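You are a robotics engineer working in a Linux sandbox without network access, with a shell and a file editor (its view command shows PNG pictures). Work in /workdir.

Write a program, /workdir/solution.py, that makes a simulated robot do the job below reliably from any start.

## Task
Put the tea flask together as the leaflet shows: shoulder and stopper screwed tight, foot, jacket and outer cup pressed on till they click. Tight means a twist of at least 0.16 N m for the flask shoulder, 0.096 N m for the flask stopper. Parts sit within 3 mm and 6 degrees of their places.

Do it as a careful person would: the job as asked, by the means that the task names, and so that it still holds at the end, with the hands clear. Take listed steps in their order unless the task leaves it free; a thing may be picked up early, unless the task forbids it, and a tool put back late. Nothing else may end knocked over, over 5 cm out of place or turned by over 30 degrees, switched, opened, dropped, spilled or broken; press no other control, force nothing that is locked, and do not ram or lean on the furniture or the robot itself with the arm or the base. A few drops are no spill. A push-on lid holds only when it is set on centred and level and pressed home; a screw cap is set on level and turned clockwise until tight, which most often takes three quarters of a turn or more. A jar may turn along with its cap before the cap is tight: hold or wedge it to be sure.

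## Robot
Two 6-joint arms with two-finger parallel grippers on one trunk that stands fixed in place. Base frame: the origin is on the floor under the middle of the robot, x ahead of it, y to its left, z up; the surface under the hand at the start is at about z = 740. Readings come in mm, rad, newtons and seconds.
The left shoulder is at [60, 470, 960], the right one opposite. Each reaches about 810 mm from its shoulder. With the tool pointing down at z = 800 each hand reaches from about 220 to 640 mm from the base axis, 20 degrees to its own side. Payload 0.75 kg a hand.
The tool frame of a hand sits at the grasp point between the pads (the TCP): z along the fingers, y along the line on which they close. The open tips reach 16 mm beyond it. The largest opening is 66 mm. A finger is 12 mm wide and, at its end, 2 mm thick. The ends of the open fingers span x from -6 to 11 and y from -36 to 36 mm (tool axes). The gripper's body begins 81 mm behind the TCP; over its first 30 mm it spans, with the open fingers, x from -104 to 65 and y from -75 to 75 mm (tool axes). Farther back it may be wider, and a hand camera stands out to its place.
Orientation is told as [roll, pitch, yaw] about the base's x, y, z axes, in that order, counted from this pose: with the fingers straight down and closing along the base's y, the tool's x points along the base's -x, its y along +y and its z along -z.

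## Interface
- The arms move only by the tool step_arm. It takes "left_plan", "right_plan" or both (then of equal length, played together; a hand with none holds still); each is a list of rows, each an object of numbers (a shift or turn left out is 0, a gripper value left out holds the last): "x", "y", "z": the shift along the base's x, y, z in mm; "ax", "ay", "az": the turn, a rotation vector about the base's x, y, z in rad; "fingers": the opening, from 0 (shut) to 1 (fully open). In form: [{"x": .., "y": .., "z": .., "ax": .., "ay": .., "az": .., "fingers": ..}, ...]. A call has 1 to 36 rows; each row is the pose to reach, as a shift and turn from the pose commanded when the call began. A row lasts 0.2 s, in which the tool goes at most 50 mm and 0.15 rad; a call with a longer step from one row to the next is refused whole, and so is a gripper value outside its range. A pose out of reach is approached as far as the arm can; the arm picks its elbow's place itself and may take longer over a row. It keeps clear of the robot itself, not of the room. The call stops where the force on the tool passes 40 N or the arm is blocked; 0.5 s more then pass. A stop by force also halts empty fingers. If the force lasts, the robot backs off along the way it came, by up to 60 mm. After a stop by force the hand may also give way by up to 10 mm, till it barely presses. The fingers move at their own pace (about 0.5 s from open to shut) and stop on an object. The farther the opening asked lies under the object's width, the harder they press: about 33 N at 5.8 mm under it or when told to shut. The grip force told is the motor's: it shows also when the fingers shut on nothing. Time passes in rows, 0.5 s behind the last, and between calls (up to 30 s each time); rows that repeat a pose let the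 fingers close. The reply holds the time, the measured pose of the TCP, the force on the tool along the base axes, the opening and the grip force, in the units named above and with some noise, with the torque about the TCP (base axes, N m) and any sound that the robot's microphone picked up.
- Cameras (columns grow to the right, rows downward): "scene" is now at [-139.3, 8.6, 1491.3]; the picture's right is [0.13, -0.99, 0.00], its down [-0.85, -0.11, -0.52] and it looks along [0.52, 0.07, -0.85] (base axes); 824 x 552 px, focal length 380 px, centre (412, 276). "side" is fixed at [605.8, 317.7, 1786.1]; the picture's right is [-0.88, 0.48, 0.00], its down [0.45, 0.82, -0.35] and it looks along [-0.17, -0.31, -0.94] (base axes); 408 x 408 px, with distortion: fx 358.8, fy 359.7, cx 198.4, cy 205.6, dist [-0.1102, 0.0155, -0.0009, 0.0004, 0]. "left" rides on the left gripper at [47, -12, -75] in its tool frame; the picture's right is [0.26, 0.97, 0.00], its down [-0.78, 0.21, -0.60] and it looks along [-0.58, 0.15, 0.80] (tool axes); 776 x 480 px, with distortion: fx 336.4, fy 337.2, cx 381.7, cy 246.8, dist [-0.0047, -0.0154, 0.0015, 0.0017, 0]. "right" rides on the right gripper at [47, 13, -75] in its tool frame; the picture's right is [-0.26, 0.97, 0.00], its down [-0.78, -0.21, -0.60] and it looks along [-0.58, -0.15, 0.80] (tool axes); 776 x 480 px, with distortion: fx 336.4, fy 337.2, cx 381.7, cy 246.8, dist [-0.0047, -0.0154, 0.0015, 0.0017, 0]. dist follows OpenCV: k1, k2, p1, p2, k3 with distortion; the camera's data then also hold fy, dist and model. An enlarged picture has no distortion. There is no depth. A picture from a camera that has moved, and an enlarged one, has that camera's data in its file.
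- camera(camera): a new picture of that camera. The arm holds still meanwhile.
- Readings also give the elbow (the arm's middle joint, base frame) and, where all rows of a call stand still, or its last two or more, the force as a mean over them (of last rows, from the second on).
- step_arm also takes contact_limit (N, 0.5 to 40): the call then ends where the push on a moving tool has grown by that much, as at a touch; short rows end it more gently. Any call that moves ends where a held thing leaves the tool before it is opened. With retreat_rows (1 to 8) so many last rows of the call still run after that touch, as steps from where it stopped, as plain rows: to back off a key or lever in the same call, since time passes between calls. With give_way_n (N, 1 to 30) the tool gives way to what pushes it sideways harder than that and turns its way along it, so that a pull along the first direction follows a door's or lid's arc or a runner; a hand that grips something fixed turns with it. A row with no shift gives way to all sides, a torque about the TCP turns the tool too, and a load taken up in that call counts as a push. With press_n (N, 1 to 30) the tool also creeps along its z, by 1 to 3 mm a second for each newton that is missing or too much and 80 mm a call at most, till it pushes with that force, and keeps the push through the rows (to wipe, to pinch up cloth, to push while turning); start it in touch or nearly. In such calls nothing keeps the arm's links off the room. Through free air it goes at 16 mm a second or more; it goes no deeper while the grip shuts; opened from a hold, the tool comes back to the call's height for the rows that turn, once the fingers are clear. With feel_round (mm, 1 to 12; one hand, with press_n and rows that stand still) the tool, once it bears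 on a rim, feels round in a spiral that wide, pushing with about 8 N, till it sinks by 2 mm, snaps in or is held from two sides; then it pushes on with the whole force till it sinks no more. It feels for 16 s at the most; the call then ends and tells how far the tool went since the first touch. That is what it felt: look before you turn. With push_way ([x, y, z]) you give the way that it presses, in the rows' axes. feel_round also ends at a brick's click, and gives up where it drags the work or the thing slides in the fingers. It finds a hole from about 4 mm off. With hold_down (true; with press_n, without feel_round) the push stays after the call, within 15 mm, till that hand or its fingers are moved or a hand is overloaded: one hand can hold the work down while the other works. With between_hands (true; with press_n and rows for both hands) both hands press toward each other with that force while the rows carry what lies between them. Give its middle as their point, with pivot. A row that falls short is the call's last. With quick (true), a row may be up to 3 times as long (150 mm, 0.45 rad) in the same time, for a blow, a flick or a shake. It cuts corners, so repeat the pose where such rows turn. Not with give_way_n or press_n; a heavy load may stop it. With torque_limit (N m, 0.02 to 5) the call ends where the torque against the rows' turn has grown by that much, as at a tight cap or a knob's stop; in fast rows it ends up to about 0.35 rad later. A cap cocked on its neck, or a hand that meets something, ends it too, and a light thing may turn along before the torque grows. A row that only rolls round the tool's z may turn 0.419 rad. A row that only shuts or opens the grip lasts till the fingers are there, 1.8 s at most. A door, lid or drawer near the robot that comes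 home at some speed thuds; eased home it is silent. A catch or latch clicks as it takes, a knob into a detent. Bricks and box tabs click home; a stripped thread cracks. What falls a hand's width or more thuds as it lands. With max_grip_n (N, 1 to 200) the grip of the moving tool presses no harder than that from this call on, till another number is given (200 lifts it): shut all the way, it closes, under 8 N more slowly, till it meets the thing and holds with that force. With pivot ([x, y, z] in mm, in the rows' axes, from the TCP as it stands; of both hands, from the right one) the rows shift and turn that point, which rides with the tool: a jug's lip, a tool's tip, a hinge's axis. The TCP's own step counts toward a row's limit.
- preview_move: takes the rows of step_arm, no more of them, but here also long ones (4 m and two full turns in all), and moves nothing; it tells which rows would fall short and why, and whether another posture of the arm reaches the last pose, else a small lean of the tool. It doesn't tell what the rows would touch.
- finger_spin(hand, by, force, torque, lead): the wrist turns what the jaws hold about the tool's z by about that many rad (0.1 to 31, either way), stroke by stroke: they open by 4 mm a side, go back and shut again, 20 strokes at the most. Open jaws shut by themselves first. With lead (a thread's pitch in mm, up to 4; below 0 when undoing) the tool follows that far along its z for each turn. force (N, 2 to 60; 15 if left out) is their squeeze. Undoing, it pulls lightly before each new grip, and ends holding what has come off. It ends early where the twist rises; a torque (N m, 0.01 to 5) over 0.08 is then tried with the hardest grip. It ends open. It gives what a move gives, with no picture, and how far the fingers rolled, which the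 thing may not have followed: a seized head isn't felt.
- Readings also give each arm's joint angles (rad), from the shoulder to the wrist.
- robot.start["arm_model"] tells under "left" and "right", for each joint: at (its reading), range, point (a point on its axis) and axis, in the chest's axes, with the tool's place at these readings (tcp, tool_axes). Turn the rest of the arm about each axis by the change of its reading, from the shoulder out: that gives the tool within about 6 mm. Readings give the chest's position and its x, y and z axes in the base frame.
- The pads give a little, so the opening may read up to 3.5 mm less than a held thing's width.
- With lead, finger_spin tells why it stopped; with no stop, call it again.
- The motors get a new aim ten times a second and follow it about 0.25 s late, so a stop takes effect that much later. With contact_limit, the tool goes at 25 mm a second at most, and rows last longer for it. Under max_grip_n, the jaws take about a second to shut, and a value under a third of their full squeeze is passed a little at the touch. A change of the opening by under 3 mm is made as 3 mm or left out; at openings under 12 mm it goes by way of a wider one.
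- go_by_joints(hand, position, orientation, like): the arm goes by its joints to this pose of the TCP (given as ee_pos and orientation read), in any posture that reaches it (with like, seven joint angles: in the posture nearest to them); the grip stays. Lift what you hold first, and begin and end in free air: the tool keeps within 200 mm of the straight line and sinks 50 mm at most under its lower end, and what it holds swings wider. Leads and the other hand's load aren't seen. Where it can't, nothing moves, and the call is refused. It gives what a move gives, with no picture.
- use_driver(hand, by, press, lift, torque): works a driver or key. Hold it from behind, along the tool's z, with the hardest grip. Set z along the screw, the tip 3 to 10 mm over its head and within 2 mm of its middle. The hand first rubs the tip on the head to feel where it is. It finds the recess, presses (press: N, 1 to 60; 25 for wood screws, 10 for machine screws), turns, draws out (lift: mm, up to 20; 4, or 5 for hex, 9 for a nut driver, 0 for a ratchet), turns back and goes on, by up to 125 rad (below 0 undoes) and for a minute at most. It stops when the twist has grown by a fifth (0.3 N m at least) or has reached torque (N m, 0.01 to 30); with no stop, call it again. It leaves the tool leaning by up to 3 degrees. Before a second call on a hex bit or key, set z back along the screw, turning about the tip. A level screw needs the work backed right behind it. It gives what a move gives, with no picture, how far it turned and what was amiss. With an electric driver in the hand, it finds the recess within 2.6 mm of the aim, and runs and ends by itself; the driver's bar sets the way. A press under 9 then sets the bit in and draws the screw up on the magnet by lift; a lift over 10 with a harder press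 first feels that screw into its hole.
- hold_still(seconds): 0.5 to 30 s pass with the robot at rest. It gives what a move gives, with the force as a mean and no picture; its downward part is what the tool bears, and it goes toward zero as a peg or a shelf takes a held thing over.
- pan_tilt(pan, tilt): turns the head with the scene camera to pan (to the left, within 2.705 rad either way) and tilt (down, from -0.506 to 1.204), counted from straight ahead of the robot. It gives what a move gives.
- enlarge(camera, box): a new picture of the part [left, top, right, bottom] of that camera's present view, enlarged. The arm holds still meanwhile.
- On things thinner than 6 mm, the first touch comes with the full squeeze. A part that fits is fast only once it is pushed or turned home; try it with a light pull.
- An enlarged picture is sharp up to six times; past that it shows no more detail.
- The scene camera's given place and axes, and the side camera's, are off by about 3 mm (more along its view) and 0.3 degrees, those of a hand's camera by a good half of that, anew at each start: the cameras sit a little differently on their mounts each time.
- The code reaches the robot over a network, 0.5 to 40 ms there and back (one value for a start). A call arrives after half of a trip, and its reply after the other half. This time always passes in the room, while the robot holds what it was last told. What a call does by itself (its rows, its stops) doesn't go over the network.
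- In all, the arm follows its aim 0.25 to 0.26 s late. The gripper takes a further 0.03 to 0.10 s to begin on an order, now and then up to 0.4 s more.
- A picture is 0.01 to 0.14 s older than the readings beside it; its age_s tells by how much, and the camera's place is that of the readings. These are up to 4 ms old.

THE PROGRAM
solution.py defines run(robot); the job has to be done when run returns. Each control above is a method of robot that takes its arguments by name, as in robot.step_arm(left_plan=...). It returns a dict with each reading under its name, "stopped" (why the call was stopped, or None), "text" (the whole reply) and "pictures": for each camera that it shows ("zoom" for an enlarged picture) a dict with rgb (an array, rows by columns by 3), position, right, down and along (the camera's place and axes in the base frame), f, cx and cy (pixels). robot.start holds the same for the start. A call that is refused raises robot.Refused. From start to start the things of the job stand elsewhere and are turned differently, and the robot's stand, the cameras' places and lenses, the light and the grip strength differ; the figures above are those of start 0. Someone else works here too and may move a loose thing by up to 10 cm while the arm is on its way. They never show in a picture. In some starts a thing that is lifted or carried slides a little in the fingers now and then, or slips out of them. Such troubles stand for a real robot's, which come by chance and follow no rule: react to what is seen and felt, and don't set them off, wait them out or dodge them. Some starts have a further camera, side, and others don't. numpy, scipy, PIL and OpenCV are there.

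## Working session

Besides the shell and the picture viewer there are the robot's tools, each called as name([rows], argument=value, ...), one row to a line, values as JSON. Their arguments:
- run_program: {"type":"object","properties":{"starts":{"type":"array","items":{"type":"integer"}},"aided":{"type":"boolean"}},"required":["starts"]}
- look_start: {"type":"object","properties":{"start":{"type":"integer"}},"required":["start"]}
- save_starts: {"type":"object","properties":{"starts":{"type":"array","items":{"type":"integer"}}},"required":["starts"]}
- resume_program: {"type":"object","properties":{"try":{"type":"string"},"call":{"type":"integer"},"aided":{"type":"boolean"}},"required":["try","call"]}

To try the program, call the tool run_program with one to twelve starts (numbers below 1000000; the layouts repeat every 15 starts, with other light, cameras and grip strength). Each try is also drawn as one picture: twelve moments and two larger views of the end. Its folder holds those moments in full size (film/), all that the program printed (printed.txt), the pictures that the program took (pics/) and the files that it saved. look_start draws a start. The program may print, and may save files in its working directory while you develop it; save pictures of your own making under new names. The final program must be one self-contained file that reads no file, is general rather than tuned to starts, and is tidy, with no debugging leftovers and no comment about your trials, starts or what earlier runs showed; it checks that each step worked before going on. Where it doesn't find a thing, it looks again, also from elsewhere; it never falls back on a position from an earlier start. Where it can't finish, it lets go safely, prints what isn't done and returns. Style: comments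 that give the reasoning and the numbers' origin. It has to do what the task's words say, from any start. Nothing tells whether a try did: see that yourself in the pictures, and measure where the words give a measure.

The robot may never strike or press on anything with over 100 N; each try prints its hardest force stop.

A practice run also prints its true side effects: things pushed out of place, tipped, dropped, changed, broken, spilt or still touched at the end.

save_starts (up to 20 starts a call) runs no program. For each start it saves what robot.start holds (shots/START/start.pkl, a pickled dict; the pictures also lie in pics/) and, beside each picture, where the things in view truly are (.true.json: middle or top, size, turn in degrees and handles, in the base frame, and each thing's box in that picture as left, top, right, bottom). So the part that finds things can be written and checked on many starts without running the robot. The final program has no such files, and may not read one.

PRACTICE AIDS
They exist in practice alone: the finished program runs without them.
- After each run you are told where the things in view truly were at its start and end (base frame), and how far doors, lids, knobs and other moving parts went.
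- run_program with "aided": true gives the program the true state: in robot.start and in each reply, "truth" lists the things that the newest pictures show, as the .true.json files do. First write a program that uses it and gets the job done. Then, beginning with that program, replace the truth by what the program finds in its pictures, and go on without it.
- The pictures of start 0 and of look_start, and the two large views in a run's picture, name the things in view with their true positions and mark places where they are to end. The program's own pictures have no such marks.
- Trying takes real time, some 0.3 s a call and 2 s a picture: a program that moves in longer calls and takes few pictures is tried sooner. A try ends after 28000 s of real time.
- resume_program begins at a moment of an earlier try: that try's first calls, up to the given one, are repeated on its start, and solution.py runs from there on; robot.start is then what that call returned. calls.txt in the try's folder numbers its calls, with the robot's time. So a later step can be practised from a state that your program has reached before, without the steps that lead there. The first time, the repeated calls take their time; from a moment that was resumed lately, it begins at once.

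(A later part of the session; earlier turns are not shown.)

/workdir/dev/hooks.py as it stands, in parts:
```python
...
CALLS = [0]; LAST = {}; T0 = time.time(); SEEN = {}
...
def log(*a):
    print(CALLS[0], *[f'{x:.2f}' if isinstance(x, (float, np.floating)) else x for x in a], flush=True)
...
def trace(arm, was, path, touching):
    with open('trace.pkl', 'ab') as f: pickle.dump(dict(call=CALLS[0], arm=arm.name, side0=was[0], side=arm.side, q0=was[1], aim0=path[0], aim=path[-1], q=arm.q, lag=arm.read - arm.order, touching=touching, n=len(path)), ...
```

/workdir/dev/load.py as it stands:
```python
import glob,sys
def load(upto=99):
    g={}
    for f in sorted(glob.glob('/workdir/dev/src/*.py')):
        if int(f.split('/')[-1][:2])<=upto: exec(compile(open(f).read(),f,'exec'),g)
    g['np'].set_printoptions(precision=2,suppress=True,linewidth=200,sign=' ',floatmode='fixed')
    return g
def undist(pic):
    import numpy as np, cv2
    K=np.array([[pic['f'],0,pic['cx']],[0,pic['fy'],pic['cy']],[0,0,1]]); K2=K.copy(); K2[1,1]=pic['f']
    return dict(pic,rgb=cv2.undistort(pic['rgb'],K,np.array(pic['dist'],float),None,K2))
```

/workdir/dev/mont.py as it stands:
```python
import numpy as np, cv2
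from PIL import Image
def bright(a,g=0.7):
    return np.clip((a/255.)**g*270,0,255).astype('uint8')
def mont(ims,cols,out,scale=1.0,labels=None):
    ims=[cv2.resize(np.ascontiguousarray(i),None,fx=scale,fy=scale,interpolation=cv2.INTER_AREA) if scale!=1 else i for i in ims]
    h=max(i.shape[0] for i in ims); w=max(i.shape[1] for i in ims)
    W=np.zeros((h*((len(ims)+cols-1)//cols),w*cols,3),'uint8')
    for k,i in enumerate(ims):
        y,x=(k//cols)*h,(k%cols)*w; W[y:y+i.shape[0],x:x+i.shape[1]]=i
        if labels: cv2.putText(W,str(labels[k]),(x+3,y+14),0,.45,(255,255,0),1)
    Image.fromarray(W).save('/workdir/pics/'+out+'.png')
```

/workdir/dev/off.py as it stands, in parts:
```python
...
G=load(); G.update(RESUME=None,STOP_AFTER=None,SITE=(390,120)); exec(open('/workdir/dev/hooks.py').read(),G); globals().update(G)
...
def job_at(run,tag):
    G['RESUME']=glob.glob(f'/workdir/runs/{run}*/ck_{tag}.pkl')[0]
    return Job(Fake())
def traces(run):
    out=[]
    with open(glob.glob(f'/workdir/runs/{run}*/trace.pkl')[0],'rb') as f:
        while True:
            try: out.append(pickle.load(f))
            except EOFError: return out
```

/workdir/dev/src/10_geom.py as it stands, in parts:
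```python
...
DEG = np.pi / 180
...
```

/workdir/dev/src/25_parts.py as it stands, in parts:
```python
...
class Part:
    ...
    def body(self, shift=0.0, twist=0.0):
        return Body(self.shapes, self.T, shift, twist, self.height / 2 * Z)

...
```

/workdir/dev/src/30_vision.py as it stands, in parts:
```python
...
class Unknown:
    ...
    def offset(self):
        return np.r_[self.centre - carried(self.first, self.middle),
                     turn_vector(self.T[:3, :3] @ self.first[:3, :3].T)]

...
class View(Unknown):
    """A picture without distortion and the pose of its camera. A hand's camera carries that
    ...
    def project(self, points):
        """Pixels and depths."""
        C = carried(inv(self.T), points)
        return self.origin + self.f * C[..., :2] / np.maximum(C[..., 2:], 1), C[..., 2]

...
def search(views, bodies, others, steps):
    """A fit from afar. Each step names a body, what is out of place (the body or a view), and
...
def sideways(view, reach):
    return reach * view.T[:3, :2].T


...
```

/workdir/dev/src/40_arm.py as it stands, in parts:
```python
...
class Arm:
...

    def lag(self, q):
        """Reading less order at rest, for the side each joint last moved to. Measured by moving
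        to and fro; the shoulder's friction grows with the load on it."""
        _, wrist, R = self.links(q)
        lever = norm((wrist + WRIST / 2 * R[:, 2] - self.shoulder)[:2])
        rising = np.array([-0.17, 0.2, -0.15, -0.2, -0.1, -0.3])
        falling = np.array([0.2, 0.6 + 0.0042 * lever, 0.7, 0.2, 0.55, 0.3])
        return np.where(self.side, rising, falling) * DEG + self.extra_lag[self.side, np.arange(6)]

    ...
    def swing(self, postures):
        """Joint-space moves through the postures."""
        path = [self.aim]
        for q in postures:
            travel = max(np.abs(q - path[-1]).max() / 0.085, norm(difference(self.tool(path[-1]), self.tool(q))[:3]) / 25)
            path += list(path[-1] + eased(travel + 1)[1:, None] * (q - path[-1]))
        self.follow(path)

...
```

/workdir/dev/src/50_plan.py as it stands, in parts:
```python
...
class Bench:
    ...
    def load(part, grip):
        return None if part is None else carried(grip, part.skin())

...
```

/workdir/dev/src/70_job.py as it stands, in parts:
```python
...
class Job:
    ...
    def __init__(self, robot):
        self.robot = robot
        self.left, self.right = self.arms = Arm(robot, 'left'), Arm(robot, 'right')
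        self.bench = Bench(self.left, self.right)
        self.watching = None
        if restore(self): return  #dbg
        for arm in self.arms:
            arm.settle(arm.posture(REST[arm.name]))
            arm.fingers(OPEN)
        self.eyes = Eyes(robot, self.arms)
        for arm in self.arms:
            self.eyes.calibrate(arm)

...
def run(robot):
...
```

```bash
cd /workdir/dev && cat hooks.py build.py ov.py off.py; ls /workdir /workdir/runs
```

```text
import os, pickle, sys, time, re
sys.path.insert(0, '/workdir/dev')
import dbg as _dbg
np.set_printoptions(precision=2, suppress=True, linewidth=250, floatmode='fixed')
CALLS = [0]; LAST = {}; T0 = time.time(); SEEN = {}
class Spy:
    def __init__(self, robot):
        self.r, self.start, self.Refused = robot, robot.start, robot.Refused
        for t in robot.start.get('truth', []): SEEN[t['name']] = t
    def __getattr__(self, name):
        def call(**kw):
            CALLS[0] += 1
            reply = getattr(self.r, name)(**kw)
            for t in reply.get('truth', []): SEEN[t['name']] = t
            LAST['t'] = reply.get('t', LAST.get('t'))
            s = sounds(reply.get('text', ''))
            if s or reply.get('stopped'): log('  !!', name, s, reply.get('stopped'))
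            return reply
        return call
def sounds(text):
    return [l for l in text.split('\n') if l and not re.match(r'(t:|left_|right_|chest|head pan|left joints|right joints|stops so far|stopped in|taken|enlarged|[0-9.]+ times)', l) and 'picture' not in l]
def log(*a):
    print(CALLS[0], *[f'{x:.2f}' if isinstance(x, (float, np.floating)) else x for x in a], flush=True)
def show(tag, views, bodies, others=()):
    os.makedirs('o', exist_ok=True)
    ims = [_dbg.overlay(v, bodies, others) for v in views]
    ims = [np.pad(i, ((0, 552 - i.shape[0]), (0, 0), (0, 0))) for i in ims]
    cv2.imwrite(f"o/{CALLS[0]:04d}_{tag.replace(' ', '_')}.jpg", np.hstack(ims)[..., ::-1], [1, 88])
def truth_survey(job):
    job.eyes.robot.camera(camera='scene')
    for p in job.bench.parts:
        p.T = _dbg.true_pose(SEEN[_dbg.TRUE[p.name]], p.height)
    if 'liner block' in SEEN: job.bench.lumps = [pillar(SEEN['liner block']['centre'], 48, 24)]
    for p in job.bench.parts: job.locate(p)
    job.bench.walls = cKDTree([(680, y) for y in range(-330, 130, 10)])
def checkpoint(job, tag):
    b = job.bench
    S = dict(arms=[{k: (v.name if k == 'held' and v else v) for k, v in a.__dict__.items() if k != 'robot'} for a in job.arms],
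             parts={p.name: p.T for p in b.parts}, built=[p.name for p in b.built], lumps=[(l.T[:3, 3], l.radius, l.height) for l in b.lumps],
             walls=None if b.walls is None else b.walls.data, eyes=(job.eyes.lenses, job.eyes.mounts), calls=CALLS[0], watching=job.watching)
    pickle.dump(S, open(f"ck_{tag.replace(' ', '_')}.pkl", 'wb')); log('==== checkpoint', tag, f"sim {LAST.get('t')} real {time.time() - T0:.0f} cpu {time.process_time():.0f}")
def restore(job):
    if not RESUME: return False
    S = pickle.load(open(RESUME, 'rb')); b = job.bench
    for a, d in zip(job.arms, S['arms']):
        a.__dict__.update(d); a.held = a.held and b[a.held]
    for p in b.parts: p.T = S['parts'][p.name]
    b.built = [b[n] for n in S['built']]; b.lumps = [pillar(*l) for l in S['lumps']]; b.walls = None if S['walls'] is None else cKDTree(S['walls'])
    job.eyes = Eyes.__new__(Eyes); job.eyes.robot, job.eyes.arms = job.robot, job.arms; job.eyes.lenses, job.eyes.mounts = S['eyes']
    CALLS[0] = S['calls']; job.watching = S['watching']
    return True
def true(part):
    t = SEEN.get(_dbg.TRUE[part.name])
    return t and f"TRUE {t['centre']} size {t['size']} tilt {t['tilt']} yaw {t['yaw']} z {t['foot_top_z']}"
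def trace(arm, was, path, touching):
    with open('trace.pkl', 'ab') as f: pickle.dump(dict(call=CALLS[0], arm=arm.name, side0=was[0], side=arm.side, q0=was[1], aim0=path[0], aim=path[-1], q=arm.q, lag=arm.read - arm.order, touching=touching, n=len(path)), f)
"""python3 build.py final | python3 build.py KEY=VALUE ..."""
import glob, sys
src = [open(f).read().strip('\n') for f in sorted(glob.glob('/workdir/dev/src/*.py'))]
text = '\n\n\n'.join(src) + '\n'
if sys.argv[1:] == ['final']:
    text = ''.join(l for l in text.splitlines(True) if not l.rstrip().endswith('#dbg'))
else:
    cfg = dict(RESUME='None', STOP_AFTER='None', SITE='(390, 120)'); cfg.update(a.split('=', 1) for a in sys.argv[1:])
    text += '\n\n' + ''.join(f'{k} = {v}\n' for k, v in cfg.items()) + open('/workdir/dev/hooks.py').read()
compile(text, 'solution.py', 'exec')
open('/workdir/solution.py', 'w').write(text); print(len(text.splitlines()), 'lines')
"""ov.py RUN scale cols n1 n2 ... : montage of overlays"""
import sys,glob,cv2
from mont import mont
run=sorted(glob.glob(f'/workdir/runs/{sys.argv[1]}*'))[0]
fs=[f for n in sys.argv[4:] for f in sorted(glob.glob(f'{run}/o/{int(n):04d}_*'))]
mont([cv2.imread(f)[...,::-1] for f in fs],int(sys.argv[3]),'a',float(sys.argv[2]),[f.split('/')[-1][:-4] for f in fs])
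"""Offline: the program's globals with a job restored from a checkpoint."""
import glob, pickle, subprocess
from load import load
G=load(); G.update(RESUME=None,STOP_AFTER=None,SITE=(390,120)); exec(open('/workdir/dev/hooks.py').read(),G); globals().update(G)
class Fake:
    Refused=Exception
    def __init__(s,n=0): s.start=pickle.load(open(f'/workdir/shots/{n}/start.pkl','rb'))
def job_at(run,tag):
    G['RESUME']=glob.glob(f'/workdir/runs/{run}*/ck_{tag}.pkl')[0]
    return Job(Fake())
def traces(run):
    out=[]
    with open(glob.glob(f'/workdir/runs/{run}*/trace.pkl')[0],'rb') as f:
        while True:
            try: out.append(pickle.load(f))
            except EOFError: return out
/workdir:
dev
pics
runs
shots
solution.py
start0

/workdir/runs:
002_start0
003_start0
004_start0
005_start0
006_start0
007_start0
008_start0
009_start0
010_start0
011_start0
012_start0
```

resume_program(try="011_start0", call=188, aided=true)

```text
start 0: the program crashed; ended at 289 s after 20 calls; force stops 0; side effects: none; picture: runs/013_start0/film.png
truly, at the start (base frame, mm): flask boot middle [537.0, 70.0, 746.0], turned 22.0 degrees; liner cushion middle [631.0, 151.0, 752.0], turned -52.0 degrees; steel liner middle [375.0, 269.0, 764.0], turned -146.0 degrees; carry loop middle [457.0, -291.0, 748.0], turned 63.0 degrees; neck gasket middle [393.0, -18.0, 745.0], turned 147.0 degrees; tea strainer middle [522.0, -10.0, 767.0], turned -5.0 degrees; inner cup middle [449.0, -174.0, 764.0], turned 50.0 degrees; flask foot middle [537.0, 203.0, 755.0], turned -169.0 degrees; flask jacket middle [277.0, 268.0, 772.0], turned 101.0 degrees; flask shoulder middle [291.0, -50.0, 767.0], turned 9.0 degrees; flask stopper middle [609.0, -89.0, 753.0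], turned -34.0 degrees; outer cup middle [377.0, 471.0, 766.0], turned -74.0 degrees; liner block middle [610.0, 290.0, 752.0], turned -90.0 degrees
truly, at the end (base frame, mm): flask boot middle [395.0, 117.0, 746.0], turned 16.0 degrees; liner cushion middle [395.0, 116.0, 772.0], turned -1.0 degrees; steel liner middle [583.0, 440.0, 764.0], turned -140.0 degrees; carry loop middle [457.0, -291.0, 748.0], turned 63.0 degrees; neck gasket middle [393.0, -18.0, 745.0], turned 147.0 degrees; tea strainer middle [522.0, -10.0, 767.0], turned -5.0 degrees; inner cup middle [449.0, -174.0, 764.0], turned 50.0 degrees; flask foot middle [395.0, 117.0, 759.0], turned -110.0 degrees; flask jacket middle [277.0, 268.0, 772.0], turned 101.0 degrees; flask shoulder middle [291.0, -50.0, 767.0], turned 9.0 degrees; flask stopper middle [609.0, -89.0, 753.0], turned -34.0 degrees; outer cup middle [377.0, 471.0, 766.0], turned -74.0 degrees; liner block middle [610.0, 290.0, 752.0], turned -90.0 degrees; small mug box middle [880.0, 460.0, 840.0], turned -90.0 degrees; small mug box middle [880.0, 570.0, 840.0], turned -91.0 degrees; small mug box middle [880.0, 680.0, 840.0], turned -88.0 degrees
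188 ==== checkpoint liner sim None real 0 cpu 0
194 sight left liner [ 9.45 -3.74 -4.35] [ 1.68  3.60 -0.15] support 0.88
194   miss 60.98 [ 3.64 -2.31  2.37] 3.49
194   miss 31.98 [  3.64  -2.31 -26.63] 3.49
196 sight left liner [0.45 1.23 0.90] [0.56 0.44 0.34] support 0.87
196   miss 31.98 [-1.72 -1.84 -0.63] 0.83
196   miss 0 [ -1.72  -1.84 -32.61] 0.83
198 sight left liner [-4.66  3.08  0.83] [-0.31 -1.30  0.49] support 0.77
198   miss 0 [-4.53 -2.48 -2.16] 1.19
200 sight left liner [ 2.68 -1.41 -0.03] [-0.02  0.12 -0.24] support 0.78
200   miss 0 [ 2.97 -0.77  1.67] 0.15
202 sight left liner [-3.33  1.34 -0.42] [-0.11 -0.29  0.19] support 0.77
202   miss 0 [-3.89 -0.25 -0.09] 0.25
204 sight left liner [-0.35  0.11  0.46] [-0.09 -0.18 -0.10] support 0.78
204   miss 0 [ 0.07  0.35 -0.66] 0.37
205 gripped liner 44.90 46.60
207 held liner [-0.30 -0.59 -0.64] [-0.01 -0.02 -0.05] 0.81 44.90 TRUE [560.0, 482.0, 804.0] size [47.0, 47.0, 170.0] tilt 90 yaw -113.0 z [775.0, 833.0]
208   !! step_arm [] stopped in row 11 (left hand): the held thing left the tool; the commanded pose is now the measured one
Traceback (most recent call last):
  File "solution.py", line 1428, in run
    job.mount(part)
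    ~~~~~~~~~^^^^^^
  File "solution.py", line 1407, in mount
    self.put_in(part, grip)
    ~~~~~~~~~~~^^^^^^^^^^^^
  File "solution.py", line 1379, in put_in
    self.travel(arm, shifted(goal, hover * Z) @ inv(arm.grip))
    ~~~~~~~~~~~^^^^^^^^^^^^^^^^^^^^^^^^^^^^^^^^^^^^^^^^^^^^^^^
  File "solution.py", line 1114, in travel
    arm.swing(self.bench.route(arm, goal))
    ~~~~~~~~~^^^^^^^^^^^^^^^^^^^^^^^^^^^^^
  File "solution.py", line 716, in swing
    self.follow(path)
    ~~~~~~~~~~~^^^^^^
  File "solution.py", line 702, in follow
    self.send(orders)
    ~~~~~~~~~^^^^^^^^
  File "solution.py", line 691, in send
    raise Trouble(f"the {self.name} arm was stopped: {reply['stopped']}")
<run_path>.Trouble: the left arm was stopped: stopped in row 11 (left hand): the held thing left the tool; the commanded pose is now the measured one
```

View /workdir/runs/013_start0/film.png

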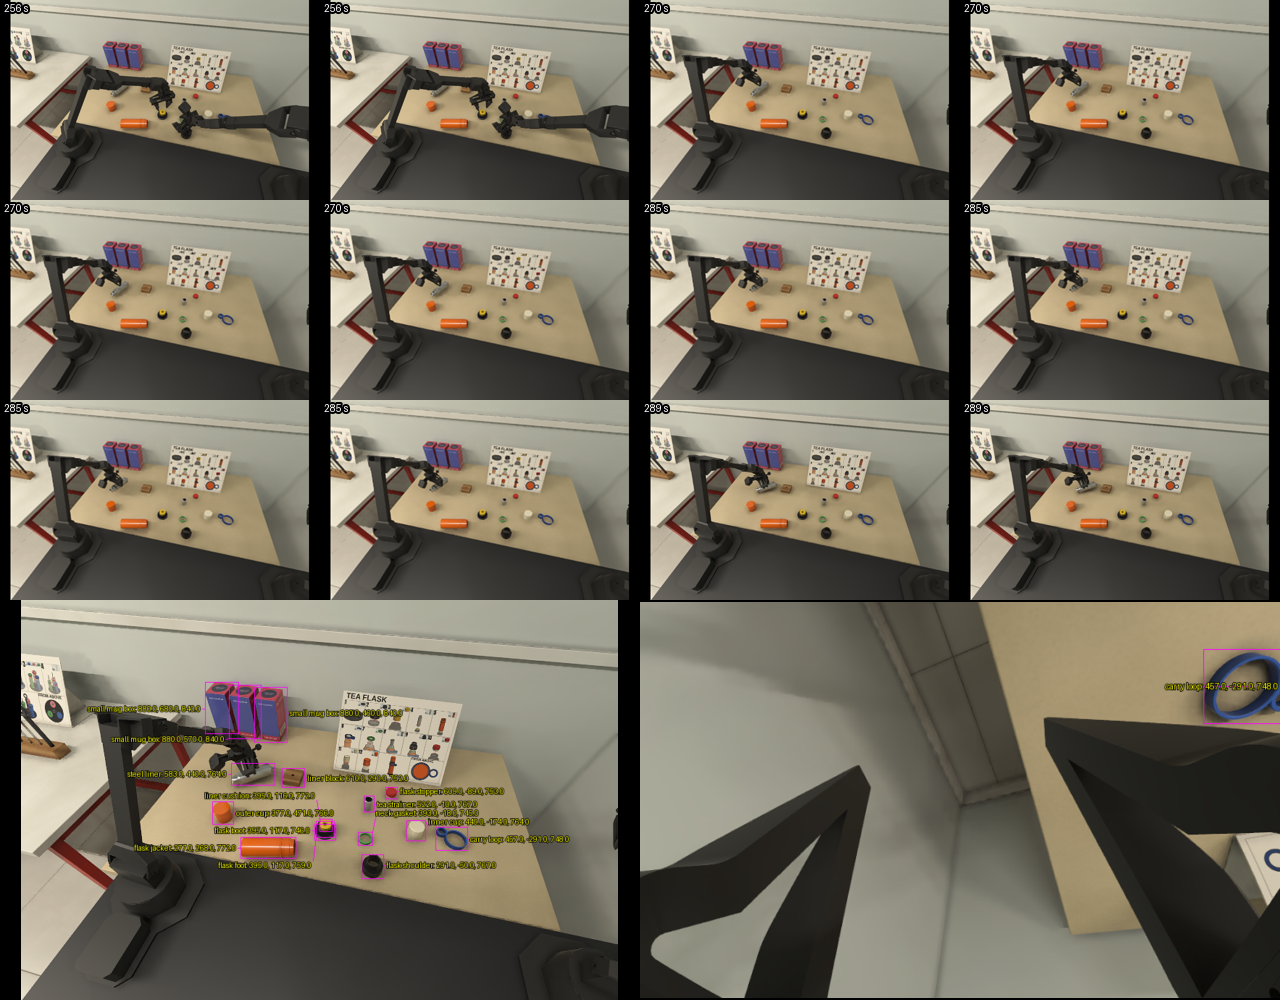

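```bash
cd /workdir/runs && tail -25 013_start0/calls.txt | cut -c1-260; echo; grep -n "liner" 012_start0/printed.txt | head -20 | cut -c1-220
```

```text
184 250.5 s enlarge
185 253.6 s step_arm
186 255.8 s step_arm
187 255.8 s enlarge
188 255.9 s enlarge
189 260.2 s step_arm
190 263.5 s step_arm
191 267.7 s step_arm
192 270.4 s step_arm
193 272.4 s step_arm
194 272.4 s enlarge
195 274.5 s step_arm
196 274.5 s enlarge
197 276.8 s step_arm
198 276.8 s enlarge
199 278.3 s step_arm
200 278.3 s enlarge
201 279.7 s step_arm
202 279.8 s enlarge
203 281.2 s step_arm
204 281.2 s enlarge
205 283.3 s step_arm
206 285.4 s step_arm
207 285.5 s enlarge
208 288.8 s step_arm

1:188 ==== checkpoint liner sim None real 211 cpu 0
2:194 sight left liner [ 9.35 -3.76 -4.67] [ 1.68  3.63 -0.14] support 0.88
5:196 sight left liner [0.85 1.11 1.01] [0.55 0.40 0.36] support 0.87
8:198 sight left liner [-4.68  3.01  0.92] [-0.28 -1.18  0.43] support 0.74
10:200 sight left liner [ 2.67 -1.18  0.03] [-0.06 -0.10 -0.11] support 0.79
12:202 sight left liner [-3.28  1.15 -0.13] [-0.12 -0.21  0.05] support 0.76
14:204 sight left liner [ 2.97 -1.41  0.28] [ 0.04  0.22 -0.10] support 0.77
16:206 sight left liner [ 0.84 -0.11 -0.20] [0.14 0.20 0.05] support 0.78
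18:207 gripped liner 44.90 46.60
19:209 held liner [ 2.42 -3.39 -0.71] [0.10 0.24 0.40] 0.81 44.90 TRUE [559.0, 479.0, 802.0] size [47.0, 47.0, 170.0] tilt 90 yaw -113.0 z [773.0, 831.0]
20:213 held liner [ 3.42 -3.47  0.69] [-0.50 -0.31  0.00] 0.79 44.90 TRUE [402.0, 124.0, 889.0] size [47.0, 47.0, 170.0] tilt 2 yaw 62.0 z [803.0, 975.0]
21:217 inspect liner flask [-0.06  0.34] host [ 0.08 -0.40] loose [5.81 9.73 4.29] [ 0.15  0.33 -0.00] cam [ 5.16 -4.42  0.63] [-0.56  0.99  0.12] [  0.97  47.00   0.94 106.00   0.98  58.00   0.93  85.00]
23:220 inspect liner flask [0.00 0.02] host [-0.09 -0.17] loose [ 0.16  0.47 -0.11] [0.30 0.13 0.00] cam [-0.04  0.89 -0.59] [-0.66 -0.77  0.16] [  0.99  61.00   0.83 141.00   0.88  43.00   0.87 151.00]
26:223 inspect liner flask [ 0.04 -0.01] host [ 0.02 -0.17] loose [-1.71  0.48 -0.00] [ 0.57 -1.81 -0.01] cam [0.48 0.21 0.40] [-0.27  0.14 -0.03] [  0.97  59.00   0.94 141.00   0.89  27.00   0.86 186.00]
28:226 inspect liner flask [0.05 0.00] host [-0.06 -0.14] loose [-0.70 -0.43 -0.21] [-0.21 -0.37  0.00] cam [0.01 0.03 0.19] [-0.23 -0.07  0.01] [  0.97  58.00   0.95 143.00   0.74  20.00   0.91 181.00]
30:229 inspect liner flask [ 0.04 -0.09] host [-0.03  0.02] loose [-0.73 -0.01  0.20] [ 0.27 -0.94  0.00] cam [-0.19  0.07  0.07] [-0.26 -0.24  0.04] [  0.96  59.00   0.94 141.00   0.87  15.00   0.95 186.00]
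36:236 inspect liner flask [ 0.24 -0.62] host [-0.07 -0.35] loose [-0.10  0.38  0.11] [0.88 0.84 0.01] cam [-0.14 -0.12  0.31] [-0.15  0.00  0.01] [  0.97  48.00   0.96 125.00   0.00   0.00   0.94 183.00]
37:236 landed liner 11.01
39:240 inspect liner flask [ 0.03 -0.01] host [-0.30  0.05] loose [ 0.29 -0.07  0.06] [-0.01  0.01  0.00] cam [0.13 0.19 0.25] [-0.12  0.04 -0.00] [  0.97  41.00   0.98 124.00   0.00   0.00   0.93 188.00]
40:240 pressed liner 7.12
```

resume_program(try="011_start0", call=188, aided=true)

```text
start 0: the program crashed; ended at 471 s after 145 calls; force stops 0; side effects: none; picture: runs/014_start0/film.png
truly, at the start (base frame, mm): flask boot middle [537.0, 70.0, 746.0], turned 22.0 degrees; liner cushion middle [631.0, 151.0, 752.0], turned -52.0 degrees; steel liner middle [375.0, 269.0, 764.0], turned -146.0 degrees; carry loop middle [457.0, -291.0, 748.0], turned 63.0 degrees; neck gasket middle [393.0, -18.0, 745.0], turned 147.0 degrees; tea strainer middle [522.0, -10.0, 767.0], turned -5.0 degrees; inner cup middle [449.0, -174.0, 764.0], turned 50.0 degrees; flask foot middle [537.0, 203.0, 755.0], turned -169.0 degrees; flask jacket middle [277.0, 268.0, 772.0], turned 101.0 degrees; flask shoulder middle [291.0, -50.0, 767.0], turned 9.0 degrees; flask stopper middle [609.0, -89.0, 753.0], turned -34.0 degrees; outer cup middle [377.0, 471.0, 766.0], turned -74.0 degrees; liner block middle [610.0, 290.0, 752.0], turned -90.0 degrees
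truly, at the end (base frame, mm): flask boot middle [396.0, 115.0, 746.0], turned 17.0 degrees; liner cushion middle [396.0, 115.0, 772.0], turned -1.0 degrees; steel liner middle [396.0, 115.0, 855.0], turned 61.0 degrees; carry loop middle [457.0, -291.0, 748.0], turned 63.0 degrees; neck gasket middle [393.0, -18.0, 745.0], turned 147.0 degrees; tea strainer middle [522.0, -10.0, 767.0], turned -5.0 degrees; inner cup middle [449.0, -174.0, 764.0], turned 50.0 degrees; flask foot middle [396.0, 115.0, 759.0], turned -110.0 degrees; flask jacket middle [396.0, 115.0, 839.0], turned 133.0 degrees; flask shoulder middle [291.0, -50.0, 767.0], turned 9.0 degrees; flask stopper middle [609.0, -89.0, 753.0], turned -34.0 degrees; outer cup middle [377.0, 471.0, 766.0], turned -74.0 degrees; flask leaflet middle [793.0, -64.0, 873.0], turned -91.0 degrees
 cam [-0.20 -0.35  0.75] [-0.04  0.33 -0.03] [  0.00   0.00   0.98 148.00   0.88  46.00   0.90 275.00]
314 landed jacket 2.13 TRUE [396.0, 114.0, 840.0] size [65.0, 65.0, 158.0] tilt 1 yaw 133.0 z [761.0, 920.0]
315   press 4 [ 0.74 -2.01 -0.17] [-0.21  0.20  5.16] [-0.27 -0.14 -0.02]
316   press 8 [ 0.74 -2.01 -0.26] [ 0.62 -0.82  9.35] [-0.08  0.01  0.03]
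317   press 12 [ 1.01 -1.69 -0.47] [-0.09 -0.45 11.68] [-0.22 -0.18  0.02]
318   press 16 [ 0.97 -1.87 -0.88] [ 1.43 -1.52 13.61] [-0.24 -0.22 -0.01]
319   !! step_arm ['heard: snap'] None
319   press 20 [ 0.42 -1.23 -2.48] [ 1.88 -2.66 15.31] [-0.22 -0.15  0.05]
322 inspect jacket flask [ 0.36 -0.32] host [ 0.10 -0.18] loose [-0.10  0.04  1.30] [-1.08 -0.90 -0.00] cam [0.33 0.28 1.09] [-0.23  0.27 -0.01] [  0.00   0.00   0.98  97.00   0.88  48.00   0.88 245.00]
322 pressed jacket 1.39 TRUE [396.0, 115.0, 839.0] size [65.0, 65.0, 158.0] tilt 0 yaw 133.0 z [760.0, 918.0]
326 inspect jacket flask [-0.01 -0.01] host [ 0.11 -0.12] loose [ 0.32  0.12 -0.03] [ 0.16  0.08 -0.00] cam [0.39 0.64 0.91] [-0.31  0.29  0.03] [  0.00   0.00   0.97 116.00   0.87  45.00   0.88 300.00]
326 seated jacket [-0.14 -0.18  0.45] 0.09 TRUE [396.0, 115.0, 839.0] size [65.0, 65.0, 158.0] tilt 0 yaw 133.0 z [760.0, 918.0]
326 ==== checkpoint loop sim 450.5 real 244 cpu 15
326 ferry loop right lean 0.00 [ 448.17 -300.12  748.00] -> [250.00 108.00 740.00]
333 sight right loop [  4.42 -13.55   3.88] [-4.65 -1.65 -0.34] support 0.50
Traceback (most recent call last):
  File "solution.py", line 1428, in run
    job.mount(part)
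    ~~~~~~~~~^^^^^^
  File "solution.py", line 1404, in mount
    self.bring_near(part, bench.site)
    ~~~~~~~~~~~~~~~^^^^^^^^^^^^^^^^^^
  File "solution.py", line 1231, in bring_near
    self.ferry(part, plan)
    ~~~~~~~~~~^^^^^^^^^^^^
  File "solution.py", line 1215, in ferry
    self.take(arm, part, grip)
    ~~~~~~~~~^^^^^^^^^^^^^^^^^
  File "solution.py", line 1159, in take
    self.close_in(arm, part, grip)
    ~~~~~~~~~~~~~^^^^^^^^^^^^^^^^^
  File "solution.py", line 1144, in close_in
    self.sight(arm, part, 28)
    ~~~~~~~~~~^^^^^^^^^^^^^^^
  File "solution.py", line 1137, in sight
    raise Trouble(f'the {part.name} is not where it was')
<run_path>.Trouble: the loop is not where it was
```

```bash
cd /workdir/dev && grep -E "landed|press|seated|checkpoint|locate" ../runs/014_start0/printed.txt | cut -c1-200 | head -24; grep locate ../runs/011_start0/printed.txt | head -14; python3 ov.py 014 0.8 1 333
```

```text
188 ==== checkpoint liner sim None real 0 cpu 0
230 landed liner 6.98 TRUE [396.0, 113.0, 860.0] size [47.0, 47.0, 170.0] tilt 1 yaw 61.0 z [775.0, 946.0]
231   press 4 [ 1.16 -3.20 -0.44] [-0.83  1.19  6.32] [-0.19 -0.21  0.04]
232   press 8 [ 1.05 -3.32 -0.43] [0.79 0.24 9.31] [ 0.00  0.02 -0.05]
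233   press 12 [ 0.93 -3.34 -0.70] [ 1.09 -1.53 11.47] [-0.30 -0.32  0.10]
234   press 16 [ 0.83 -3.04 -2.19] [ 2.25 -2.26 13.38] [-0.35 -0.46  0.02]
235   press 16 [ 0.69 -3.01 -2.32] [ 1.76 -2.14 13.36] [-0.14 -0.19  0.02]
236   press 20 [ 0.50 -3.01 -2.70] [ 2.02 -2.21 15.83] [-0.28 -0.30 -0.01]
237   press 24 [-0.20 -2.53 -5.20] [ 2.41 -3.57 17.87] [-0.27 -0.32  0.05]
238   press 24 [-0.19 -2.44 -5.40] [ 1.53 -1.61 22.65] [-0.02  0.01  0.02]
239   press 28 [-0.49 -2.17 -5.74] [ 2.33 -2.73 24.67] [-0.25 -0.16  0.00]
242 pressed liner 1.99 TRUE [394.0, 114.0, 855.0] size [47.0, 47.0, 170.0] tilt 1 yaw 61.0 z [770.0, 940.0]
246 seated liner [-0.56 -0.86  0.90] 0.36 TRUE [395.0, 115.0, 855.0] size [47.0, 47.0, 170.0] tilt 0 yaw 61.0 z [770.0, 940.0]
246 ==== checkpoint jacket sim 344.0 real 105 cpu 5
314 landed jacket 2.13 TRUE [396.0, 114.0, 840.0] size [65.0, 65.0, 158.0] tilt 1 yaw 133.0 z [761.0, 920.0]
315   press 4 [ 0.74 -2.01 -0.17] [-0.21  0.20  5.16] [-0.27 -0.14 -0.02]
316   press 8 [ 0.74 -2.01 -0.26] [ 0.62 -0.82  9.35] [-0.08  0.01  0.03]
317   press 12 [ 1.01 -1.69 -0.47] [-0.09 -0.45 11.68] [-0.22 -0.18  0.02]
318   press 16 [ 0.97 -1.87 -0.88] [ 1.43 -1.52 13.61] [-0.24 -0.22 -0.01]
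319   press 20 [ 0.42 -1.23 -2.48] [ 1.88 -2.66 15.31] [-0.22 -0.15  0.05]
322 pressed jacket 1.39 TRUE [396.0, 115.0, 839.0] size [65.0, 65.0, 158.0] tilt 0 yaw 133.0 z [760.0, 918.0]
326 seated jacket [-0.14 -0.18  0.45] 0.09 TRUE [396.0, 115.0, 839.0] size [65.0, 65.0, 158.0] tilt 0 yaw 133.0 z [760.0, 918.0]
326 ==== checkpoint loop sim 450.5 real 244 cpu 15
14 locate boot [-4.36  4.66] 0.86
15 locate foot [-4.97  4.96] 0.96
16 locate cushion [-4.83  5.73] 1.00
17 locate liner [-5.84  3.83] 0.95
18 locate jacket [-5.51  3.45] 0.94
19 locate loop [-2.02  4.25] 0.99
20 locate gasket [-3.43  3.63] 0.99
21 locate strainer [-3.60  4.30] 0.92
22 locate shoulder [-3.79  3.36] 0.87
23 locate stopper [-4.32  5.25] 0.99
24 locate inner cup [-2.86  4.58] 0.95
25 locate outer cup [-7.22  4.17] 0.95
52 locate liner [3.75 8.53] 0.91
79 locate boot [-3.91  2.77] 0.81
```

View /workdir/pics/a.png

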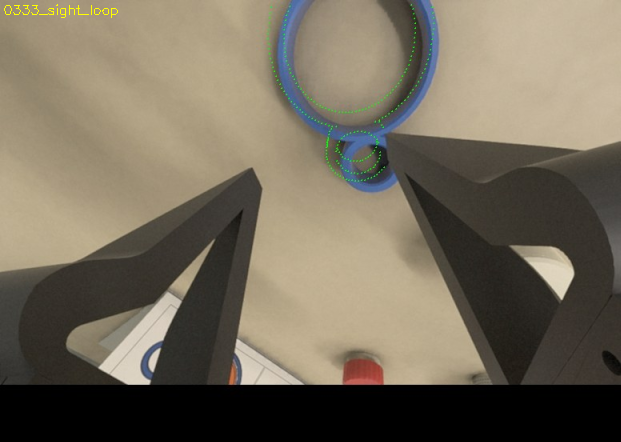

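```bash
cd /workdir/runs && ls 014_start0 | head -20; ls 014_start0/pics | tail -6; ls 014_start0/pics | wc -l; du -sh 014_start0; df -h /workdir | tail -1; cat 014_start0/pics/$(ls 014_start0/pics | grep json | grep -v true | tail -1) | head -c 600; echo; grep -h -A0 "sight" 01[124]*/printed.txt | awk '{print}' | grep -E "\[ *-?[0-9]{2}\.| -?[0-9]{2}\.[0-9]+ | [-]?[3-9]\.[0-9]+\] support" | head -20; grep -h "inspect" 01[124]*/printed.txt | sed 's/.*cam//' | awk '{print}' | grep -E "^ \[ *-?([0-9]{2}|[4-9])\." | cut -c1-60 | head -20
```

```text
calls.txt
ck_jacket.pkl
ck_liner.pkl
ck_loop.pkl
film
film.png
o
pics
printed.txt
solution.py
trace.pkl
369_zoom.json
369_zoom.png
370_zoom.json
370_zoom.png
378_zoom.json
378_zoom.png
112
45M	014_start0
/dev/vda        252G  1.9G   80G   3% /
{"position": [443.2, -311.8, 885.7], "right": [-0.7505, 0.6492, -0.1235], "down": [0.5081, 0.6863, 0.5206], "along": [0.4226, 0.328, -0.8448], "f": 321.9, "cx": 404.7, "cy": 261.6, "age_s": 0.05}
333 sight right loop [  4.42 -13.55   3.88] [-4.65 -1.65 -0.34] support 0.50
 [ 5.16 -4.42  0.63] [-0.56  0.99  0.12] [  0.97  47.00   0.
 [-5.60  1.47  2.78] [0.24 1.36 1.28] [  0.99  27.00   0.98 
 [ 4.73 -3.14  1.65] [-1.22  0.62  0.08] [  0.97  47.00   0.
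```

```bash
cd /workdir/dev && cat dbg.py load.py mont.py
```

```text
import numpy as np, cv2
def overlay(view,bodies,others=(),scale=1,g=0.7):
    im=np.clip((view.rgb/255.)**g*260,0,255).astype('uint8')
    if scale!=1: im=cv2.resize(im,None,fx=scale,fy=scale,interpolation=cv2.INTER_CUBIC)
    cols=[(0,255,0),(255,0,255),(0,255,255),(255,255,0)]
    for i,b in enumerate(bodies):
        _,px,_,o=view.edges_of(b,[*bodies,*others])
        for (u,v) in ((px+.5)*scale).astype(int): im[v,u]=cols[i%4]; im[max(v-1,0),u]=cols[i%4]; im[v,max(u-1,0)]=cols[i%4]
    return im
TRUE={'boot':'flask boot','foot':'flask foot','cushion':'liner cushion','liner':'steel liner','jacket':'flask jacket','loop':'carry loop','gasket':'neck gasket','strainer':'tea strainer','shoulder':'flask shoulder','stopper':'flask stopper','inner cup':'inner cup','outer cup':'outer cup','block':'liner block'}
def true_pose(t,height):
    from scipy.spatial.transform import Rotation
    c=np.array(t['centre'],float); y=np.radians(t['yaw']); T=np.eye(4); n=t['name']
    if t['tilt']>45:
        R=Rotation.from_euler('ZY',[y+(1.5*np.pi if 'liner' in n else np.pi),np.radians(t['tilt'])]).as_matrix()
    else: R=Rotation.from_euler('z',y).as_matrix()
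    if 'loop' in n: c=c-15*R[:,0]
    T[:3,:3]=R; T[:3,3]=c-R[:,2]*height/2
    if t['tilt']<=45: T[2,3]=740
    return T
import glob,sys
def load(upto=99):
    g={}
    for f in sorted(glob.glob('/workdir/dev/src/*.py')):
        if int(f.split('/')[-1][:2])<=upto: exec(compile(open(f).read(),f,'exec'),g)
    g['np'].set_printoptions(precision=2,suppress=True,linewidth=200,sign=' ',floatmode='fixed')
    return g
def undist(pic):
    import numpy as np, cv2
    K=np.array([[pic['f'],0,pic['cx']],[0,pic['fy'],pic['cy']],[0,0,1]]); K2=K.copy(); K2[1,1]=pic['f']
    return dict(pic,rgb=cv2.undistort(pic['rgb'],K,np.array(pic['dist'],float),None,K2))
import numpy as np, cv2
from PIL import Image
def bright(a,g=0.7):
    return np.clip((a/255.)**g*270,0,255).astype('uint8')
def mont(ims,cols,out,scale=1.0,labels=None):
    ims=[cv2.resize(np.ascontiguousarray(i),None,fx=scale,fy=scale,interpolation=cv2.INTER_AREA) if scale!=1 else i for i in ims]
    h=max(i.shape[0] for i in ims); w=max(i.shape[1] for i in ims)
    W=np.zeros((h*((len(ims)+cols-1)//cols),w*cols,3),'uint8')
    for k,i in enumerate(ims):
        y,x=(k//cols)*h,(k%cols)*w; W[y:y+i.shape[0],x:x+i.shape[1]]=i
        if labels: cv2.putText(W,str(labels[k]),(x+3,y+14),0,.45,(255,255,0),1)
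    Image.fromarray(W).save('/workdir/pics/'+out+'.png')
```

```bash
cd /workdir/dev && cat > t1.py <<'E'
from off import *
import json
from PIL import Image
job=job_at('014','loop'); b=job.bench; part=b['loop']
pic=json.load(open('/workdir/runs/014_start0/pics/378_zoom.json')); pic['rgb']=np.array(Image.open('/workdir/runs/014_start0/pics/378_zoom.png').convert('RGB'))
print('offset deg',job.right.offset/DEG, job.left.offset/DEG)
for reach in (28,40,55):
    v=View(pic,None,10,4*DEG); body=part.body()
    s=search([v],[body],[],[(body,v,sideways(v,reach))]); print(reach,s,v.offset()[:3],v.offset()[3:]/DEG, v.project(body.centre)[0]-View(pic).project(body.centre)[0])
for t in traces('014')[-3:]: print(t['call'],t['arm'],t['q']/DEG,(t['q']-t['aim'])/DEG)
E
python3 t1.py
```

```text
offset deg [  0.23  -0.06  -0.04  10.82  -2.81 -11.36] [-0.97 -1.19  0.99 -1.27  1.76 -0.78]
28 0.8361800422584944 [-1.45  6.27 -1.38] [ 1.24 -0.51 -0.41] [-15.24 -20.52]
40 0.7475038779791008 [ 0.29  4.92 -0.23] [ 1.57  0.21 -0.05] [-14.34 -19.44]
55 0.8369886781713887 [-1.17  6.04 -1.36] [ 1.32 -0.42 -0.33] [-15.04 -20.53]
324 left [-49.88  37.04 147.38  -5.69 -92.84  -1.24] [-0.11  0.11 -0.37 -0.34  0.71 -0.23]
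329 left [ 31.32  -5.61 104.13   0.24  81.46  31.84] [ 0.06 -0.15  0.11  0.24  0.02  0.57]
331 right [ 27.61  33.80  90.64   0.82  54.95 -42.09] [-0.10 -0.15  0.11  0.82 -0.58 -1.16]
```

```bash
cd /workdir/dev && python3 - <<'E'
import re
def sub(f,a,b,n=1):
    s=open(f).read(); assert s.count(a)>=1,(f,a); open(f,'w').write(s.replace(a,b,n))
sub('src/40_arm.py','''    def lag(self, q):''','''    def forget(self):
        """With the wrist nearly straight, a small error passes for large opposite rolls of its
        two ends. Such offsets hold for that posture alone."""
        doubtful = np.where(np.abs(self.offset) > 2.5 * DEG, self.offset, 0)
        self.offset, self.aim = self.offset - doubtful, self.aim - doubtful

    def lag(self, q):''')
sub('src/70_job.py','''            self.watching = None
        arm.swing(self.bench.route(arm, goal))''','''            self.watching = None
        route = self.bench.route(arm, goal)
        arm.forget()
        arm.swing(route)''')
sub('hooks.py','''            for t in reply.get('truth', []): SEEN[t['name']] = t
            LAST''','''            for t in reply.get('truth', []): SEEN[t['name']] = t
            if not OFFLINE:
                slim = dict(reply, pictures={k: dict(p, rgb=cv2.imencode('.png', p['rgb'], [16, 1])[1]) for k, p in reply.get('pictures', {}).items() if name in ('camera', 'enlarge')})
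                with open('replies.pkl', 'ab') as f: pickle.dump((CALLS[0], name, kw, slim), f)
            LAST''')
sub('hooks.py','CALLS = [0];','OFFLINE = False; CALLS = [0];')
sub('hooks.py',"    pickle.dump(S, open(","    if not OFFLINE: pickle.dump(S, open(")
sub('hooks.py',"def trace(arm, was, path, touching):\n","def trace(arm, was, path, touching):\n    if OFFLINE: return\n")
sub('hooks.py',"pickle.dump(S, open(f\"ck_{tag.replace(' ', '_')}.pkl\", 'wb')); log(","pickle.dump(S, open(f\"ck_{tag.replace(' ', '_')}.pkl\", 'wb'))\n    log(")
sub('off.py',"exec(open('/workdir/dev/hooks.py').read(),G);","exec(open('/workdir/dev/hooks.py').read(),G); G['OFFLINE']=True;")
open('off.py','a').write('''def replies(run):
    out={}
    with open(glob.glob(f'/workdir/runs/{run}*/replies.pkl')[0],'rb') as f:
        while True:
            try: r=pickle.load(f); out[r[0]]=r[1:]
            except EOFError: return out
def unpack(reply):
    return dict(reply,pictures={k:dict(p,rgb=cv2.imdecode(p['rgb'],1)) for k,p in reply['pictures'].items()})
class End(BaseException): pass
class Replay:
    """Gives back the recorded replies; stops where the program asks for something else."""
    class Refused(Exception): pass
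    def __init__(s,run,stop=1e9):
        s.rec=replies(run); s.stop=stop; d=glob.glob(f'/workdir/runs/{run}*')[0]
        s.start=pickle.load(open(d+'/start.pkl' if os.path.exists(d+'/start.pkl') else '/workdir/shots/0/start.pkl','rb'))
    def __getattr__(s,name):
        def call(**kw):
            n=G['CALLS'][0]
            if n>s.stop or n not in s.rec or s.rec[n][0]!=name: raise End(f'{n} {name} vs {s.rec.get(n,[None])[0]}')
            return unpack(s.rec[n][2])
        return call
def replay(run,ck=None,stop=1e9):
    """ck: (run, tag) of the checkpoint to begin at"""
    G['RESUME']=ck and glob.glob(f'/workdir/runs/{ck[0]}*/ck_{ck[1]}.pkl')[0]; G['CALLS'][0]=0
    os.makedirs('/workdir/runs/999_replay',exist_ok=True); os.chdir('/workdir/runs/999_replay'); subprocess.run('rm -rf o',shell=True)
    try: G['run'](Replay(run,stop))
    except End as e: print('END',e)
''')
sub('hooks.py',"        for t in robot.start.get('truth', []): SEEN[t['name']] = t\n","        for t in robot.start.get('truth', []): SEEN[t['name']] = t\n        if not OFFLINE: pickle.dump(dict(robot.start, pictures={}), open('start.pkl', 'wb'))\n")
E
python3 build.py STOP_AFTER="'outer cup'" RESUME="'/workdir/runs/014_start0/ck_loop.pkl'"
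```

```text
1504 lines
```

resume_program(try="014_start0", call=326, aided=true)

```text
start 0: the program crashed; ended at 533 s after 39 calls; force stops 0; side effects: none; picture: runs/015_start0/film.png
truly, at the start (base frame, mm): flask boot middle [537.0, 70.0, 746.0], turned 22.0 degrees; liner cushion middle [631.0, 151.0, 752.0], turned -52.0 degrees; steel liner middle [375.0, 269.0, 764.0], turned -146.0 degrees; carry loop middle [457.0, -291.0, 748.0], turned 63.0 degrees; neck gasket middle [393.0, -18.0, 745.0], turned 147.0 degrees; tea strainer middle [522.0, -10.0, 767.0], turned -5.0 degrees; inner cup middle [449.0, -174.0, 764.0], turned 50.0 degrees; flask foot middle [537.0, 203.0, 755.0], turned -169.0 degrees; flask jacket middle [277.0, 268.0, 772.0], turned 101.0 degrees; flask shoulder middle [291.0, -50.0, 767.0], turned 9.0 degrees; flask stopper middle [609.0, -89.0, 753.0], turned -34.0 degrees; outer cup middle [377.0, 471.0, 766.0], turned -74.0 degrees; liner block middle [610.0, 290.0, 752.0], turned -90.0 degrees
truly, at the end (base frame, mm): flask boot middle [396.0, 116.0, 746.0], turned 16.0 degrees; liner cushion middle [396.0, 116.0, 772.0], turned -1.0 degrees; steel liner middle [396.0, 115.0, 855.0], turned 62.0 degrees; carry loop middle [266.0, 105.0, 748.0], turned -71.0 degrees; neck gasket middle [393.0, -18.0, 745.0], turned 147.0 degrees; tea strainer middle [522.0, -10.0, 767.0], turned -5.0 degrees; inner cup middle [449.0, -174.0, 764.0], turned 50.0 degrees; flask foot middle [396.0, 116.0, 759.0], turned -110.0 degrees; flask jacket middle [396.0, 116.0, 839.0], turned 133.0 degrees; flask shoulder middle [291.0, -50.0, 767.0], turned 9.0 degrees; flask stopper middle [609.0, -89.0, 753.0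], turned -34.0 degrees; outer cup middle [377.0, 471.0, 766.0], turned -74.0 degrees; liner block middle [610.0, 290.0, 752.0], turned -90.0 degrees
326 ==== checkpoint loop sim None real 191 cpu 0
326 ferry loop right lean 0.00 [ 448.17 -300.12  748.00] -> [250.00 108.00 740.00]
333 sight right loop [-6.59  5.75 -2.30] [ 0.36 -2.05 -1.18] support 0.95
333   miss 48.00 [-5.72  4.62  1.01] 2.23
333   miss 19.00 [ -5.72   4.62 -27.99] 2.23
335 sight right loop [ 0.02  0.10 -0.71] [ 0.00 -0.12  0.02] support 0.95
335   miss 19.00 [-2.75  2.93  0.98] 0.75
337 sight right loop [-0.03 -0.50  0.28] [0.04 0.02 0.01] support 0.96
337   miss 19.00 [ 0.54 -0.48  0.26] 0.25
337   miss 0 [  0.54  -0.48 -18.74] 0.25
339 sight right loop [ 0.28  0.48 -0.91] [-0.03 -0.17  0.02] support 0.97
339   miss 0 [-0.38  0.44  1.43] 0.32
340 gripped loop 31.70 33
342 held loop [1.35 0.83 0.10] [ 0.08 -0.57 -0.24] 0.99 31.70 TRUE [456.0, -291.0, 787.0] size [98.0, 68.0, 16.0] tilt 1 yaw 63.0 z [778.0, 796.0]
347   lower 1.50 [-0.36 -0.76 -1.16] [-1.21 -1.96  1.79]
348   lower 4.00 [-0.38 -0.48 -0.66] [-0.07 -0.53  1.56]
349   lower 6.50 [-0.21 -0.31  0.25] [0.72 1.47 1.99]
350   lower 9.00 [-0.13 -0.76 -1.02] [-0.22 -0.76  2.27]
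351   lower 11.50 [-0.33 -0.24 -0.42] [0.70 1.20 2.07]
352   lower 14.00 [-0.33 -0.23  1.38] [-0.32 -1.13  4.18]
353   lower 16.50 [-0.12  0.32  3.87] [-1.25 -3.68  6.06]
358 locate loop [ 6.20 12.62] 0.98
365 sight left loop [11.20  3.36  6.67] [ 2.20 -0.29  0.44] support 0.55
Traceback (most recent call last):
  File "solution.py", line 1436, in run
    job.mount(part)
    ~~~~~~~~~^^^^^^
  File "solution.py", line 1414, in mount
    self.take(self.left, part, grip)
    ~~~~~~~~~^^^^^^^^^^^^^^^^^^^^^^^
  File "solution.py", line 1167, in take
    self.close_in(arm, part, grip)
    ~~~~~~~~~~~~~^^^^^^^^^^^^^^^^^
  File "solution.py", line 1152, in close_in
    self.sight(arm, part, 28)
    ~~~~~~~~~~^^^^^^^^^^^^^^^
  File "solution.py", line 1145, in sight
    raise Trouble(f'the {part.name} is not where it was')
<run_path>.Trouble: the loop is not where it was
```

```bash
cd /workdir/dev && python3 ov.py 015 0.7 2 358 365
```

```text
(no output)
```

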